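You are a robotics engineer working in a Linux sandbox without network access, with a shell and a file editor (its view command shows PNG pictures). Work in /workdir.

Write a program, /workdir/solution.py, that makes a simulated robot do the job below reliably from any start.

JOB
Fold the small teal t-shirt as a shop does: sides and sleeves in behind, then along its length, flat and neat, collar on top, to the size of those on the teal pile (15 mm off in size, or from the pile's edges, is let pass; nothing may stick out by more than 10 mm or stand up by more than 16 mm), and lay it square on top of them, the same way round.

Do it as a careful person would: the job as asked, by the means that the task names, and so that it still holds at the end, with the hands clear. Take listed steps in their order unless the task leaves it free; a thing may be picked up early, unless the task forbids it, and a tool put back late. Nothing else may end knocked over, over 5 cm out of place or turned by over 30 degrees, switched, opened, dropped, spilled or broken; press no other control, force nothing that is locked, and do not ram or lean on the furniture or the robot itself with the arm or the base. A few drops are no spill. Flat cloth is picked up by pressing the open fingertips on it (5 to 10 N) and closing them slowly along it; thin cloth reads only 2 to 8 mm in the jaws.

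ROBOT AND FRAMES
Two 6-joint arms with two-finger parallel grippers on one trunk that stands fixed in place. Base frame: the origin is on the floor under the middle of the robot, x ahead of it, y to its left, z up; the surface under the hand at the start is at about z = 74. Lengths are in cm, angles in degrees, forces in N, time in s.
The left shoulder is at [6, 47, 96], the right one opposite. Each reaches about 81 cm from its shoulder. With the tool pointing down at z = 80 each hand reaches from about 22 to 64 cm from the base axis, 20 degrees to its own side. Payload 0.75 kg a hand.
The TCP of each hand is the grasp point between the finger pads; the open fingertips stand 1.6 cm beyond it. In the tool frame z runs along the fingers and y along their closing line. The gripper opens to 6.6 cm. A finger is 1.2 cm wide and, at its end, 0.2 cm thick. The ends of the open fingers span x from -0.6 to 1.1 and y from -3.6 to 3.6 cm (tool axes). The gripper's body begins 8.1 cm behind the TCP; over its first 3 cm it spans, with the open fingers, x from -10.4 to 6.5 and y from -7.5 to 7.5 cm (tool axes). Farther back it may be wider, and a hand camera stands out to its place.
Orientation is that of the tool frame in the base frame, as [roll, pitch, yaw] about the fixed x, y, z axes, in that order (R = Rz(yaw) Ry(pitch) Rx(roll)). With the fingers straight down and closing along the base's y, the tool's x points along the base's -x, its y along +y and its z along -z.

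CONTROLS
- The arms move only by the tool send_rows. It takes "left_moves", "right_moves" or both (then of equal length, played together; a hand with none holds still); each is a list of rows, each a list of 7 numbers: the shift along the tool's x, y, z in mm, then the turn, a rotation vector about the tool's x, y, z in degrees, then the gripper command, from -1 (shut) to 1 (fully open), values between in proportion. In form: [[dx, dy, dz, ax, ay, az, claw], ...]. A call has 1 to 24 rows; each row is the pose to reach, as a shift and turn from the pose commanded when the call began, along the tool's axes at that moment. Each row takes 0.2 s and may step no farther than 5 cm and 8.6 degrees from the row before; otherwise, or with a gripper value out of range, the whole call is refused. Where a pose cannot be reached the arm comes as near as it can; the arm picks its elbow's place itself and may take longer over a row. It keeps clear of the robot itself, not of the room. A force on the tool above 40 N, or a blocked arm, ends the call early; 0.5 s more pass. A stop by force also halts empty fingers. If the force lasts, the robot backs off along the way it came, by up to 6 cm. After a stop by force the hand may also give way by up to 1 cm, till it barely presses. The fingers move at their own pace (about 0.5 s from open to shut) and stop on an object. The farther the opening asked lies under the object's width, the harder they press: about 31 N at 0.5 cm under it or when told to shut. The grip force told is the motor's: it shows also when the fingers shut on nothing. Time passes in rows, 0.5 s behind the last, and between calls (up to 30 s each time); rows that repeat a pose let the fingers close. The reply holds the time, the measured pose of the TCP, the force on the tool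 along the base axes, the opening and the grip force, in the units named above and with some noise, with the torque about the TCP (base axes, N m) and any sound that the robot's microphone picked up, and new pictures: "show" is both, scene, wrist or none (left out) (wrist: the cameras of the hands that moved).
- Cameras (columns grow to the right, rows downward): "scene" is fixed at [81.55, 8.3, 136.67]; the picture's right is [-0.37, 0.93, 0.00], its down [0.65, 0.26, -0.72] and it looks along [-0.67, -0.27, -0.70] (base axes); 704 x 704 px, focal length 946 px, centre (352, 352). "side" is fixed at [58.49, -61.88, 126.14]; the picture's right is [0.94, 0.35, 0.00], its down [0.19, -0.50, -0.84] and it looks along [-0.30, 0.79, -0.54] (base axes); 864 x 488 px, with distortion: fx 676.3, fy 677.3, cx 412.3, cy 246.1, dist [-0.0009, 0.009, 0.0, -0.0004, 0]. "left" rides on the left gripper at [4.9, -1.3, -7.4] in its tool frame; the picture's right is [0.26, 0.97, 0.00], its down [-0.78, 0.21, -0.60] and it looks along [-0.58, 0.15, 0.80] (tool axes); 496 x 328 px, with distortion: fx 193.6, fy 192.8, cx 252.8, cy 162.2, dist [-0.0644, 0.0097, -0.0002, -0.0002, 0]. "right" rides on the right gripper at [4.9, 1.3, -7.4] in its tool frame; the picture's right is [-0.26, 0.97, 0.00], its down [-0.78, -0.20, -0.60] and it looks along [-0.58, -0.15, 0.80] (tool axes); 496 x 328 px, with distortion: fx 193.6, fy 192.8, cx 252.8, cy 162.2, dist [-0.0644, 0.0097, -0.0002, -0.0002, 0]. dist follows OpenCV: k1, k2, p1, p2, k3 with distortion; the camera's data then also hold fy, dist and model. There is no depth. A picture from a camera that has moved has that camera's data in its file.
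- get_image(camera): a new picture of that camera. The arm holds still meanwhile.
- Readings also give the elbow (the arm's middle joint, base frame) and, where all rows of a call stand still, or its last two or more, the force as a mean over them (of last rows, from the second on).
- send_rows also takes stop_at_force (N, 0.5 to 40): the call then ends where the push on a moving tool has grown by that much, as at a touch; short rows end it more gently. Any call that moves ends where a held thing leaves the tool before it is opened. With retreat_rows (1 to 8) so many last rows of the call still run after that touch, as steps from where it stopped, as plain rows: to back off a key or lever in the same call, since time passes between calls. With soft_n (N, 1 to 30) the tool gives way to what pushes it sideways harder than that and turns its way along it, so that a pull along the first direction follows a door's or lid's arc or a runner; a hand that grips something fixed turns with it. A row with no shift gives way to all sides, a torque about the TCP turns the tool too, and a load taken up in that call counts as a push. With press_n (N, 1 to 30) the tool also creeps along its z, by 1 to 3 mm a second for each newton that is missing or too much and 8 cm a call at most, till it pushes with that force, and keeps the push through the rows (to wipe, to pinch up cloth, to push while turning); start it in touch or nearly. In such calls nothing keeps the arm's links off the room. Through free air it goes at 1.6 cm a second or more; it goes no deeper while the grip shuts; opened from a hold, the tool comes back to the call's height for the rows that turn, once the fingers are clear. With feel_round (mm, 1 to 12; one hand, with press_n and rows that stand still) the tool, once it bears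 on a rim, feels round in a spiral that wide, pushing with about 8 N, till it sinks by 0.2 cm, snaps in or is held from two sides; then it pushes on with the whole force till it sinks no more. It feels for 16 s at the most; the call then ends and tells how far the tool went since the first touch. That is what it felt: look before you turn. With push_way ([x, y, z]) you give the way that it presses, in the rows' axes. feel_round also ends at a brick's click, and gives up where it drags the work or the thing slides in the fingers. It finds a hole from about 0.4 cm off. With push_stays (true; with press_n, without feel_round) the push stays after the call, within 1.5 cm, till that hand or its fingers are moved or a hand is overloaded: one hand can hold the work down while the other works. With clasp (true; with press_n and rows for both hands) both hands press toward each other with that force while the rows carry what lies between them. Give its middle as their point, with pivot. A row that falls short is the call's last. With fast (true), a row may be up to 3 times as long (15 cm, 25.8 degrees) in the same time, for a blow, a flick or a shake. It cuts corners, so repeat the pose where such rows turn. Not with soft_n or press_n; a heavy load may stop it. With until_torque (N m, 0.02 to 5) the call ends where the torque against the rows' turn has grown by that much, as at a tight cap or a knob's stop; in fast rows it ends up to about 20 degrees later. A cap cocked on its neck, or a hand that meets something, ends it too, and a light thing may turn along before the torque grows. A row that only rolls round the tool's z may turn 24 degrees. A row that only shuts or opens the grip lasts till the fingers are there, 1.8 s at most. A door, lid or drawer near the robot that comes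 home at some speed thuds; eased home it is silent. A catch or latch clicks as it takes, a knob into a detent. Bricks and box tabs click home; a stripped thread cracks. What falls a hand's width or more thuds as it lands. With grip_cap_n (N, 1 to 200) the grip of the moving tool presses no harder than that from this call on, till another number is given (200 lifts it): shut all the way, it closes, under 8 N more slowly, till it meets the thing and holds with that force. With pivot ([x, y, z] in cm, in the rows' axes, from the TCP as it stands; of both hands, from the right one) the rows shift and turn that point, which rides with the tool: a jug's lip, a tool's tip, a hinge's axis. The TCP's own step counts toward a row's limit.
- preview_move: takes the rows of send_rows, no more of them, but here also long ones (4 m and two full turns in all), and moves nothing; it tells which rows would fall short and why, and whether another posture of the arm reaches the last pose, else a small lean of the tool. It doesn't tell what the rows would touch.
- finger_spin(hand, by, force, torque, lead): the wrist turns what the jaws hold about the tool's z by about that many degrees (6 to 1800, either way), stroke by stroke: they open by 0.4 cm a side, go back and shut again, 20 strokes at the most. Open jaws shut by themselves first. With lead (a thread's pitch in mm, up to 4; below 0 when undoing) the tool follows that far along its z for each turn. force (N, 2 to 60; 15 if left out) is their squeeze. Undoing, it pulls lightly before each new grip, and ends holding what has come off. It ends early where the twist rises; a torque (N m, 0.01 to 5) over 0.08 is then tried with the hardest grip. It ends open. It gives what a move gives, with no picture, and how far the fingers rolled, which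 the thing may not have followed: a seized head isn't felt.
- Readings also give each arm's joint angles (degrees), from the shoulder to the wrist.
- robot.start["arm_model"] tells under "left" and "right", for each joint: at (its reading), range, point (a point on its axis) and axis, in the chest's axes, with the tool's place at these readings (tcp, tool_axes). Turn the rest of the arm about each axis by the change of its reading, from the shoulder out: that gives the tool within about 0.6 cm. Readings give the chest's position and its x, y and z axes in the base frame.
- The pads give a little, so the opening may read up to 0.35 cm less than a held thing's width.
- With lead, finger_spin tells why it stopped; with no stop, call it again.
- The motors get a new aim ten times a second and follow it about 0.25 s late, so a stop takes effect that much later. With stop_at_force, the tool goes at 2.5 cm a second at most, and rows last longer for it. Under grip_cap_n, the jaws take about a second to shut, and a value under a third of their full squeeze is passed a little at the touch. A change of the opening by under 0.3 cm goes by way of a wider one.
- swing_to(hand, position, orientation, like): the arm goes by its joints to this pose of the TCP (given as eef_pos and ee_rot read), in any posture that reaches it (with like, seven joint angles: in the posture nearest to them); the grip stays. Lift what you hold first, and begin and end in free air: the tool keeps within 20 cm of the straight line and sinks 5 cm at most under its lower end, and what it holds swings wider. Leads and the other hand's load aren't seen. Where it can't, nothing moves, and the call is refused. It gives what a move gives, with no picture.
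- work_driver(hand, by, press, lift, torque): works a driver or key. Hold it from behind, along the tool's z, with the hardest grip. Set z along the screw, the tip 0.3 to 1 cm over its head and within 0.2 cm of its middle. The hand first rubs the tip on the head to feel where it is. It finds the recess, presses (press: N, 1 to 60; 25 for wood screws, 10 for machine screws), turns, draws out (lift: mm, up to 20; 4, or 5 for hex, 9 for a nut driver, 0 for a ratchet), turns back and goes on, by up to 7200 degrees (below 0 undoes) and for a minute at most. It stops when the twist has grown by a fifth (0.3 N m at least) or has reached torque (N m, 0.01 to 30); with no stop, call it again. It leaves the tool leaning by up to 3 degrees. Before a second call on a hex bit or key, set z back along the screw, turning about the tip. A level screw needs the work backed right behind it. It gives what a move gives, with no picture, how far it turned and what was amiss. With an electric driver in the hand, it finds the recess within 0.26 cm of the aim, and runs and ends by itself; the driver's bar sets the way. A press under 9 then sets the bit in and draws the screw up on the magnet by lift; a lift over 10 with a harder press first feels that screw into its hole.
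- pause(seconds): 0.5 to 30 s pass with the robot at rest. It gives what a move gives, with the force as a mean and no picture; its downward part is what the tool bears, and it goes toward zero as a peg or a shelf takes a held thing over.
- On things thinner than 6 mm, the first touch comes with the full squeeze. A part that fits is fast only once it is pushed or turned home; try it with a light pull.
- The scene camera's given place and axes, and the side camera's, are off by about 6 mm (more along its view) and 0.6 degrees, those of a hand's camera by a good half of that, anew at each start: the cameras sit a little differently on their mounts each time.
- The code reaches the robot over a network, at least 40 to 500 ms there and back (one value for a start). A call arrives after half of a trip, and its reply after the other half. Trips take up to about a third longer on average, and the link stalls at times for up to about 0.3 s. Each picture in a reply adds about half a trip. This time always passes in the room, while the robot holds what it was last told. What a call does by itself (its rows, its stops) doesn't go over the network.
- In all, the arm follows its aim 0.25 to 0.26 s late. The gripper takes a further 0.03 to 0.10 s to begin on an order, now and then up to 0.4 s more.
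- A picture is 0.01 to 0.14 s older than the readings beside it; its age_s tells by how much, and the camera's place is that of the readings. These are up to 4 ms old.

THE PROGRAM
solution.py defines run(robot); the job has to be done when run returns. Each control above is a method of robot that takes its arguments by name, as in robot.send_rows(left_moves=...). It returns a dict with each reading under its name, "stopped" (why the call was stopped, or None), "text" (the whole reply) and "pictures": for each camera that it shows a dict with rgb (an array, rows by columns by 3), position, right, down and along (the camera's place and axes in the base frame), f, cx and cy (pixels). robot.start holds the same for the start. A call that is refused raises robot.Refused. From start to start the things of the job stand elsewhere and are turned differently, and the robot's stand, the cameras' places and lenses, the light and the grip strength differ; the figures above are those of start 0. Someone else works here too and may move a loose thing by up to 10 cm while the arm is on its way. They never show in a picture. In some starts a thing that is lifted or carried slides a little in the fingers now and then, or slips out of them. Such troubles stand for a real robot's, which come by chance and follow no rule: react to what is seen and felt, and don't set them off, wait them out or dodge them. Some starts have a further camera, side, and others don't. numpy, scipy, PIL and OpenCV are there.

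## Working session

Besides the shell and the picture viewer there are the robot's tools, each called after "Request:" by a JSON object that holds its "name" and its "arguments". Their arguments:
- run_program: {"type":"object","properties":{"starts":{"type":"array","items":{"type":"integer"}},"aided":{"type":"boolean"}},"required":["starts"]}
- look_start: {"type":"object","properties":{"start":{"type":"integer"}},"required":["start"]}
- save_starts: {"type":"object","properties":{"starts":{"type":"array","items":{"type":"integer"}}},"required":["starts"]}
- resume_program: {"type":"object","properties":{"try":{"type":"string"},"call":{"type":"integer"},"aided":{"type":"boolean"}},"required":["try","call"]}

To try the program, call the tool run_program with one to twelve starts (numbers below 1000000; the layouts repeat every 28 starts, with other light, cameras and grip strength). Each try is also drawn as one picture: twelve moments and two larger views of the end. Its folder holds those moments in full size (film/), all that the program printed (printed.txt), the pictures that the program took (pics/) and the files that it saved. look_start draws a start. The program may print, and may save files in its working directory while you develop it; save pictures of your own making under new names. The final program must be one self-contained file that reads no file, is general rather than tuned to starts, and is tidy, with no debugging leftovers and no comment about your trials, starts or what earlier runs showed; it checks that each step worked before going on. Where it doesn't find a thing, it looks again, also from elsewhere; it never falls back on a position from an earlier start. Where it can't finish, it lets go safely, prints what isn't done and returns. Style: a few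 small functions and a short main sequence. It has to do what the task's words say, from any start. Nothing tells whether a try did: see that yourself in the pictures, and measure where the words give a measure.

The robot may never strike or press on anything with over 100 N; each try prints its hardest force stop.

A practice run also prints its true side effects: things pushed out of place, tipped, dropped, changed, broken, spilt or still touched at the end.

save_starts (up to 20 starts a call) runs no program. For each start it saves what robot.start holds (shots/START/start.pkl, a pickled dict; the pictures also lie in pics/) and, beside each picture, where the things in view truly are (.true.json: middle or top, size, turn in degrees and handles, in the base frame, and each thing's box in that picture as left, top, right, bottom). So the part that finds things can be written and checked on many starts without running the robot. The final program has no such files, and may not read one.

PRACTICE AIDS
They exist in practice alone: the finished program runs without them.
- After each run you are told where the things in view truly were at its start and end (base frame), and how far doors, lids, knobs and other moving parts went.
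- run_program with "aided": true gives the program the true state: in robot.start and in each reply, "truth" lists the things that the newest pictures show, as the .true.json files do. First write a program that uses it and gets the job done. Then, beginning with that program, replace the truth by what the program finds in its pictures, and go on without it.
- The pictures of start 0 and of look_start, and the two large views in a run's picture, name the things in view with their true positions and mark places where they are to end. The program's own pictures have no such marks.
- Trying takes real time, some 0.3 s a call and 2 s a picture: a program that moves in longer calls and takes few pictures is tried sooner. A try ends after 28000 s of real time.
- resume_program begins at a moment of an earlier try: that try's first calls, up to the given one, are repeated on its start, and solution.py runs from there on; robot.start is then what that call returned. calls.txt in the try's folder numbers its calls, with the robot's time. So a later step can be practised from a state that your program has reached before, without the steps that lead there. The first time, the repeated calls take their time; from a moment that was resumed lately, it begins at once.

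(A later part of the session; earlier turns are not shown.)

```bash
cd /workdir && cat dev/core.py
```

```text
import re

import cv2
import numpy as np
from scipy.ndimage import map_coordinates

TABLE = 74.0
SIDE = {"left": 1, "right": -1}
UP = np.array([0.0, 0.0, 1.0])
TIP = np.array([0.25, 0.0, 1.6])  # middle of the fingertips in the tool frame
RIGHT_CAMERA = np.array([4.9, 1.3, -7.4])
WRIST = np.array([0.0, 0.0, -20.0])  # where the wrist's axes meet, in the tool frame
ARM_LENGTH = 60.58  # from the shoulder to the wrist
OPEN = 6.6

# Half the outline of the flat shirt: (along it from the hem, to its left, height of the edge).
HALF_SHIRT = [(0, 15.15, 0.3), (23.25, 15.2, 0.15), (21.6, 18.95, 0.25), (29.8, 24.15, 0.25), (30.9, 23.15, 0.2),
              (33.95, 17.85, 0.15), (36.45, 12.75, 0.15), (39.07, 6.45, 0.1), (40.25, 5.05, 0.1), (39.1, 3.0, 0.15),
              (38.75, 0.8, 0.15)]
# The same for the top shirt of the pile, from its middle.
HALF_PILE = [(-9.5, 7, 5.35), (-8.5, 8, 5.35), (7, 8.65, 5.35), (8.2, 5.6, 5.35), (9.5, 4.5, 5.35), (8.6, 2.2, 5.35)]
PILE_HEIGHT = 6.1


class Trouble(Exception):
    """A step cannot be done."""


class Moved(Trouble):
    """The cloth no longer lies where it was seen."""


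# ---------------------------------------------------------------- geometry

def turn(vector):
    """Rotation matrix of a rotation vector in degrees."""
    return cv2.Rodrigues(np.radians(np.asarray(vector, float)))[0]


def turn_vector(matrix):
    return np.degrees(cv2.Rodrigues(matrix)[0].ravel())


def place(frame, points):
    """Base coordinates of points given in a frame (x, y, yaw) that lies on the table."""
    return np.asarray(points, float) @ turn(UP * frame[2]).T + [frame[0], frame[1], TABLE]


def pointing(yaw, ahead=0.0, aside=0.0):
    """Tool axes: fingers down and closing across the heading yaw, then leant to point ahead and to the left."""
    return turn(UP * yaw) @ turn([0, -ahead, 0]) @ turn([aside, 0, 0]) @ np.diag([-1.0, 1.0, -1.0])


def mirrored(half):
    half = np.array(half, float)
    return np.vstack([half, half[::-1] * [1, -1, 1]])


# ---------------------------------------------------------------- arms

class Arm:
    """Kinematics of one arm, with the errors of its readings and the lag of its soft joints."""
    JOINTS = [0, 1, 3, 4, 5, 6]
    # Expected size of the errors: joint zeros, arm's foot, camera's turn and shift on its mount, blur of edges.
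    ERROR_SIZE = np.array([1.2, 0.3, 0.3, 3, 2, 3.5, 0.6, 0.6, 0.3, 0.3, 0.3, 0.3, 0.25, 0.25, 0.2, 0.5])

    def __init__(self, name, start):
        model = start["arm_model"][name]
        self.name = name
        self.axes = np.array(model["axis"])[self.JOINTS]
        self.points = np.array(model["point"])[self.JOINTS] + start["chest position"]
        self.zero = np.array(model["at"])[self.JOINTS]
        self.limits = np.array(model["range"])[self.JOINTS]
        self.tool = turn(turn_vector(np.array(model["tool_axes"]).T @ pointing(0))) @ pointing(0)
        self.tcp = np.array(model["tcp"]) + start["chest position"]
        self.error = np.zeros(len(self.ERROR_SIZE))
        self.q = self.aim = self.zero
        self.gap = self.opening = start[name + "_finger_gap"]
        self.goal = self.tip()
        self.sunk = np.zeros(3)  # how far pressing has taken the commanded pose beyond the true one

    def forward(self, q):
        """TCP, tool axes and Jacobian at the joint angles q."""
        axes, points, rot, shift = [], [], np.eye(3), np.zeros(3)
        for axis, point, angle in zip(self.axes, self.points, q - self.zero):
            axes.append(rot @ axis)
            points.append(rot @ point + shift)
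            rot = rot @ turn(axis * angle)
            shift = points[-1] - rot @ point
        tcp = rot @ self.tcp + shift
        return tcp, rot @ self.tool, np.hstack([np.radians(np.cross(axes, tcp - points)), axes]).T

    def inverse(self, tcp, rot, q):
        for _ in range(20):
            at, axes, jac = self.forward(q)
            miss = np.r_[tcp - at, turn_vector(rot @ axes.T)]
            if np.abs(miss).max() < 0.005:
                break
            q = q + np.linalg.solve(jac.T @ jac + 1e-4 * np.eye(6), jac.T @ miss).clip(-15, 15)
        return q

    def true_pose(self, q, error):
        tcp, rot, _ = self.forward(q + error[:6])
        return tcp + error[6:9], rot

    def tip(self):
        """Where the fingertips truly are, and the tool's axes."""
        tcp, rot = self.true_pose(self.q, self.error)
        return tcp + rot @ TIP, rot

    def yaw_at(self, tip, rot):
        """Heading of the hand, counted so that the wrist never has to roll past its stop."""
        own = np.degrees(np.arctan2(*(tip - self.points[1])[1::-1]))
        return own + (np.degrees(np.arctan2(-rot[0, 1], rot[1, 1])) - own + 180) % 360 - 180

    def reaches(self, tip, rot):
        """Whether the elbow stays a little bent there, and the upper arm above its stop."""
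        wrist = tip + rot @ (WRIST - TIP) - self.error[6:9] - self.points[1]
        bend = np.degrees(np.arccos(min(1, np.linalg.norm(wrist) / ARM_LENGTH)))
        return bend > 13 and bend + np.degrees(np.arcsin(wrist[2] / np.linalg.norm(wrist))) > 10

    def lean_to_reach(self, tip, rot, level=False):
        """The tool axes, leant just as far as it takes to get there; if asked, so that the fingertips stay level."""
        axis = np.cross(rot[:, 2], tip - self.points[1])
        if level:
            axis = rot[:, 1] * (axis @ rot[:, 1])
        step = turn(0.25 * axis / np.linalg.norm(axis))
        for _ in range(240):
            if self.reaches(tip, rot):
                return rot
            rot = step @ rot
        raise Trouble(f"the {self.name} hand cannot reach {tip.round()}")

    def joints_for(self, tip, rot, near):
        zeros = self.error[:6]
        q = self.inverse(tip - rot @ TIP - self.error[6:9], rot, near + zeros) - zeros
        if np.any(q < self.limits[:, 0]) or np.any(q > self.limits[:, 1]):
            raise Trouble(f"the {self.name} arm has no posture for {tip.round()}")
        return q

    def lever(self, q):
        return np.linalg.norm((self.forward(q)[0] - self.points[1])[:2])

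    def lag_range(self, q):
        """How far weight and friction leave each joint off its aim, after moving forward and backward."""
        lever = self.lever(q)
        return (np.array([-0.06, 0.004 * lever, 0.1, -0.15, -0.2, -0.2]),
                np.array([0.06, 0.03 * lever, 0.85, 0.15, 0.2, 0.2]))

    def aims_for(self, path):
        """Joint aims that make the fingertips follow the path in spite of the lag."""
        q, lag, aims = self.q, self.q - self.aim, []
        for tip, rot, _ in path:
            before, q = q, self.joints_for(tip, rot, q)
            lag = np.clip(lag - 4 * (q - before), *self.lag_range(q))
            aims.append(q - lag)
        return aims

    def rows_for(self, aims, openings):
        origin, axes, _ = self.forward(self.aim)
        origin, self.sunk = origin + self.sunk, np.zeros(3)
        poses = [self.forward(q)[:2] for q in aims]
        return [np.r_[10 * axes.T @ (tcp - origin), turn_vector(axes.T @ rot), min(1, 2 * opening / OPEN - 1)].tolist()
                for (tcp, rot), opening in zip(poses, openings)]

    def read(self, reply):
        roll, pitch, yaw = reply[self.name + "_ee_rot"]
        rot = turn(UP * yaw) @ turn([0, pitch, 0]) @ turn([roll, 0, 0])
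        rounded = np.array(reply[self.name + "_joint angles"])[self.JOINTS]
        self.q = (rounded + self.inverse(np.array(reply[self.name + "_eef_pos"]), rot, rounded)) / 2
        self.aim = self.q - np.clip(self.q - self.aim, *self.lag_range(self.q))
        self.gap = reply[self.name + "_finger_gap"]


class Hands:
    """Moves the fingertips of both arms. A stop is (place of the fingertips, tool axes, opening)."""

    def __init__(self, robot):
        self.robot = robot
        self.arms = {name: Arm(name, robot.start) for name in SIDE}

    def __getitem__(self, name):
        return self.arms[name]

    def send(self, rows, **options):
        try:
            reply = self.robot.send_rows(**{name + "_moves": r for name, r in rows.items()}, **options)
        except self.robot.Refused as refusal:
            reply = {**self.robot.pause(seconds=0.5), "stopped": str(refusal)}
        for name, arm in self.arms.items():
            arm.read(reply)
            if reply["stopped"]:
                arm.sunk = np.zeros(3)
            elif name in rows and "press_n" in options:
                arm.sunk = arm.tip()[1] @ options.get("push_way", UP) * options["press_n"] * (arm.lever(arm.q) / 100) ** 2
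        return reply

    def leg(self, ends, step):
        """Equally many poses for each hand on the straight way between its two stops."""
        changes = {}
        for name, (a, b) in ends.items():
            spin = UP * (self[name].yaw_at(*b[:2]) - self[name].yaw_at(*a[:2]))
            changes[name] = b[0] - a[0], spin, turn_vector(a[1].T @ turn(-spin) @ b[1])
        count = int((np.linalg.norm(list(changes.values()), axis=2) / [step, 6, 6]).max()) + 1
        poses = {name: [] for name in ends}
        for name, (a, b) in ends.items():
            shift, spin, tilt = changes[name]
            for t in np.arange(1, count + 1) / count:
                tip, rot = a[0] + t * shift, turn(t * spin) @ a[1] @ turn(t * tilt)
                poses[name].append((tip, self[name].lean_to_reach(tip, rot), b[2]))
        return poses

    def move(self, stops, speed=18.0, **options):
        """Take each named hand through its list of stops, in step with the other; gives the reason for a halt."""
        paths = {name: [] for name in stops}
        last = {name: (self[name].tip()[0], self[name].goal[1]) for name in stops}
        for together in zip(*stops.values()):
            ahead = dict(zip(stops, together))
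            for name, poses in self.leg({name: (last[name], ahead[name]) for name in stops}, 0.2 * speed).items():
                paths[name] += poses
            last = ahead
        aims = {name: np.array([self[name].aim] + self[name].aims_for(paths[name])) for name in stops}
        times = self.row_times(aims)
        if any(self[name].sunk.any() for name in stops):
            times = np.r_[1e-6, times]
        for chunk in np.array_split(times, (len(times) + 23) // 24):
            rows = {}
            for name in stops:
                arm = self[name]
                arm.sunk *= "press_n" not in options
                part = np.array([np.interp(chunk, np.arange(len(joint)), joint) for joint in aims[name].T]).T
                openings = [paths[name][int(np.ceil(t)) - 1][2] for t in chunk]
                rows[name] = arm.rows_for(part, openings)
                arm.aim, arm.opening, arm.goal = part[-1], openings[-1], last[name][:2]
            reply = self.send(rows, **options)
            if reply["stopped"] or re.search(r"short by ([2-9]|\d\d)", reply["text"]):
                for name in stops:
                    self[name].goal = self[name].tip()
                return reply["stopped"] or "a pose was out of reach"
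        return None

    def go(self, stops, speed=18.0):
        """A move that has to get to its end; after a halt the hands try once more."""
        halted = self.move(stops, speed) and self.move({name: way[-1:] for name, way in stops.items()}, 6)
        if halted:
            raise Trouble(f"the hands were halted ({halted})")

    def row_times(self, aims):
        """Where along the lists of aims the rows lie; a step that is too long for one row gets several."""
        size = 0
        for name, joints in aims.items():
            poses = [self[name].forward(q) for q in joints]
            size = np.maximum(size, [max(np.linalg.norm(b[0] - a[0]) / 4.8, np.linalg.norm(turn_vector(a[1].T @ b[1])) / 8.2)
                                     for a, b in zip(poses, poses[1:])])
        return np.concatenate([i + np.arange(1, int(s) + 2) / (int(s) + 1) for i, s in enumerate(size)])

    def press(self, name, force, openings, shift=0.0):
        """Press straight down while the fingers go through the openings and the hand shifts along their line."""
        rows = [[0, 10 * shift * (i + 1) / len(openings), 0, 0, 0, 0, min(1, 2 * opening / OPEN - 1)]
                for i, opening in enumerate(openings)]
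        self[name].opening = openings[-1]
        return self.send({name: rows}, press_n=force, push_way=(-UP @ self[name].tip()[1]).tolist())["stopped"]

    def look(self, name):
        return View(self[name], self.robot.get_image(camera=name)["pictures"][name])


# ---------------------------------------------------------------- seeing

class View:
    """One picture of a hand camera."""

    def __init__(self, arm, picture):
        self.arm, self.q, self.picture = arm, arm.q, picture
        tcp, rot, _ = arm.forward(arm.q)
        self.mount = rot.T @ (picture["position"] - tcp)
        self.axes = rot.T @ np.array([picture["right"], picture["down"], picture["along"]]).T
        rgb = cv2.GaussianBlur(picture["rgb"].astype(np.float32), (0, 0), 0.8)
        rgb[self.fingers(arm.gap)] = np.nan
        self.red = rgb[..., 0]
        self.teal = (rgb[..., 1:].mean(-1) - self.red) / (rgb.sum(-1) + 25)

    def fingers(self, gap):
        """Mask of the hand's own fingers."""
        mask = np.zeros(self.picture["rgb"].shape[:2], np.uint8)
        corners = np.array([(0.25 + way * half, gap / 2 + out, z) for way in (-1, 1)
                            for half, thick, z in ((1.1, 0.8, 1.9), (2.7, 2.9, -3.6), (2.7, 2.9, -7))
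                            for out in (-0.5, thick)])
        for way in (-1, 1):
            pixels = self.lens((corners * [1, way, 1] - self.mount) @ self.axes)
            cv2.fillConvexPoly(mask, cv2.convexHull(pixels.clip(-3000, 3000).astype(np.int32)), 1)
        return mask > 0

    def lens(self, seen):
        pic = self.picture
        xy = seen[..., :2] / np.maximum(seen[..., 2:], 0.05)
        r2 = np.minimum((xy ** 2).sum(-1, keepdims=True), 4)
        k1, k2, p1, p2, k3 = pic.get("dist", np.zeros(5))
        xy = xy * (1 + r2 * (k1 + r2 * (k2 + r2 * k3)) + 2 * (xy @ [p2, p1])[..., None]) + r2 * [p2, p1]
        return xy * [pic["f"], pic.get("fy", pic["f"])] + [pic["cx"], pic["cy"]]

    def camera(self, error=None):
        error = self.arm.error if error is None else error
        tcp, rot = self.arm.true_pose(self.q, error)
        return tcp + rot @ (self.mount + error[12:15]), rot @ turn(error[9:12]) @ self.axes

    def pixels(self, points, error=None):
        position, axes = self.camera(error)
        return self.lens((points - position) @ axes)

    def sample(self, pixels):
        """Tealness and red level at these pixels; NaN where the picture does not show them."""
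        return [map_coordinates(layer, [pixels[..., 1], pixels[..., 0]], order=1, cval=np.nan)
                for layer in (self.teal, self.red)]

    def cloth(self, points):
        """1 where cloth shows at these points, -1 where something light does, 0 where it is unknown."""
        teal, red = self.sample(self.pixels(points))
        return 1.0 * (teal > 0.09) - ((teal < 0.05) & (red > 70))

    def edges(self, points, normals, reach):
        """Seek the step from cloth to table within reach pixels of the points: which have one, its pixel, its normal."""
        start = self.pixels(points)
        across = (self.pixels(points + 0.1 * np.cross(normals, UP)) - start) @ [[0, -1], [1, 0]]
        across /= np.linalg.norm(across, axis=1, keepdims=True) + 1e-9
        steps = np.arange(-reach - 4, reach + 4.1, 0.5)
        teal, red = self.sample(start[:, None] + across[:, None] * steps[:, None])
        is_edge = (teal[:, :-16] > 0.09) & (teal[:, 16:] < 0.05) & (red[:, 16:] > np.maximum(60, 1.3 * red[:, :-16]))
        slope = np.nan_to_num(red[:, 9:-7] - red[:, 7:-9])
        best = (slope * is_edge)[:, 1:-1].argmax(1) + 1
        each = np.arange(len(points))
        before, peak, after = (slope[each, best + i] for i in (-1, 0, 1))
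        found = is_edge[each, best] & (peak > 4) & (peak >= np.maximum(before, after))
        offset = steps[8 + best] + 0.25 * (after - before) / np.maximum(2 * peak - before - after, 1e-3)
        return found, (start + across * offset[:, None])[found], across[found]


def along_outline(corners, counts):
    """Points on the sides of a clockwise polygon, so many on each, and their outward normals."""
    sides = np.roll(corners, -1, 0) - corners
    normals = np.cross(UP, sides)
    which = np.repeat(np.arange(len(corners)), counts)
    share = np.concatenate([(np.arange(n) + 1) / (n + 1) for n in counts])
    return corners[which] + share[:, None] * sides[which], (normals / np.linalg.norm(normals, axis=1, keepdims=True))[which]


def point_counts(corners):
    return (np.linalg.norm(np.roll(corners, -1, 0) - corners, axis=1) / 0.6).astype(int)


def refine(misses, guess, prior, spread, scale):
    """A few robust Gauss-Newton steps on misses(x); prior and spread hold what the data leave open."""
    for _ in range(3):
        miss = misses(guess)
        jac = np.array([misses(guess + 0.01 * step) - miss for step in np.eye(len(guess))]).T / 0.01
        weighted = jac.T / (scale ** 2 + miss ** 2) / 4
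        guess = guess - np.linalg.solve(weighted @ jac + np.diag(spread ** -2.0),
                                        weighted @ miss + (guess - prior) / spread ** 2)
    return guess


def edge_misses(view, points, edges, error):
    found, pixels, across = edges
    return ((view.pixels(points[found], error) - pixels) * across).sum(1) + error[15]


def search(views, shape, guess, reach, turns):
    """Shift and turn the polygon shape(guess) to where it best covers the cloth in the views, with table all round it."""
    corners = shape(np.r_[0, 0, 0, guess[3:]]) - UP * TABLE
    middle = (corners.max(0) + corners.min(0)) / 2
    steps = np.arange(-reach - 32.0, reach + 33)
    grid = place(guess, middle) + np.stack(np.meshgrid(steps, steps, [0], indexing="ij"), -1)[:, :, 0]
    seen = np.clip(sum(view.cloth(grid) for view in views), -1, 1).astype(np.float32)
    best = (-np.inf, None)
    for yaw in guess[2] + np.array(turns):
        inside = np.zeros((65, 65), np.float32)
        cv2.fillPoly(inside, [np.round(place((32, 32, yaw), corners - middle)[:, 1::-1]).astype(np.int32)], 1)
        rim = cv2.dilate(inside, np.ones((7, 7))) - inside
        fit = cv2.matchTemplate(seen, inside / inside.sum() - rim / rim.sum(), cv2.TM_CCORR)
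        i, j = np.unravel_index(fit.argmax(), fit.shape)
        if fit[i, j] > best[0]:
            best = fit[i, j], np.r_[place((*grid[i + 32, j + 32, :2], yaw), -middle)[:2], yaw, guess[3:]]
    return best[1]


def fit_outline(views, shape, guess, spread, reaches=(24, 16, 8, 3)):
    """Fit the numbers x of the polygon shape(x) to the cloth's edges; also gives the share of it that was seen to fit."""
    x, counts = np.array(guess, float), point_counts(shape(guess))
    for reach in reaches:
        edges = [view.edges(*along_outline(shape(x), counts), reach) for view in views]

        def misses(trial):
            points = along_outline(shape(trial), counts)[0]
            return np.concatenate([edge_misses(v, points, e, v.arm.error) for v, e in zip(views, edges)])
        x = refine(misses, x, np.array(guess, float), np.array(spread, float), reach / 5)
    return x, np.any([found for found, _, _ in edges], axis=0).mean()


def calibrate(hands, views, frame):
    """Fit the errors of both arms together with the frame of the flat shirt; also gives each view's miss in pixels."""
    shirt = mirrored(HALF_SHIRT)
    points, normals = along_outline(shirt, point_counts(shirt))
    spread = np.r_[20, 20, 20, Arm.ERROR_SIZE, Arm.ERROR_SIZE]
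    prior = np.r_[frame, np.zeros(len(spread) - 3)]
    x = np.r_[frame, hands["left"].error, hands["right"].error]
    for reach in (30, 20, 10, 5, 3):
        edges = [view.edges(place(x, points), normals @ turn(UP * x[2]).T, reach) for view in views]

        def misses(trial):
            errors = dict(zip(SIDE, np.split(trial[3:], 2)))
            return [edge_misses(v, place(trial, points), e, errors[v.arm.name]) for v, e in zip(views, edges)]
        x = refine(lambda trial: np.concatenate(misses(trial)), x, prior, spread, reach / 5)
        hands["left"].error, hands["right"].error = np.split(x[3:], 2)
    return x[:3], [np.abs(m).mean() if len(m) > 30 else np.inf for m in misses(x)]
```

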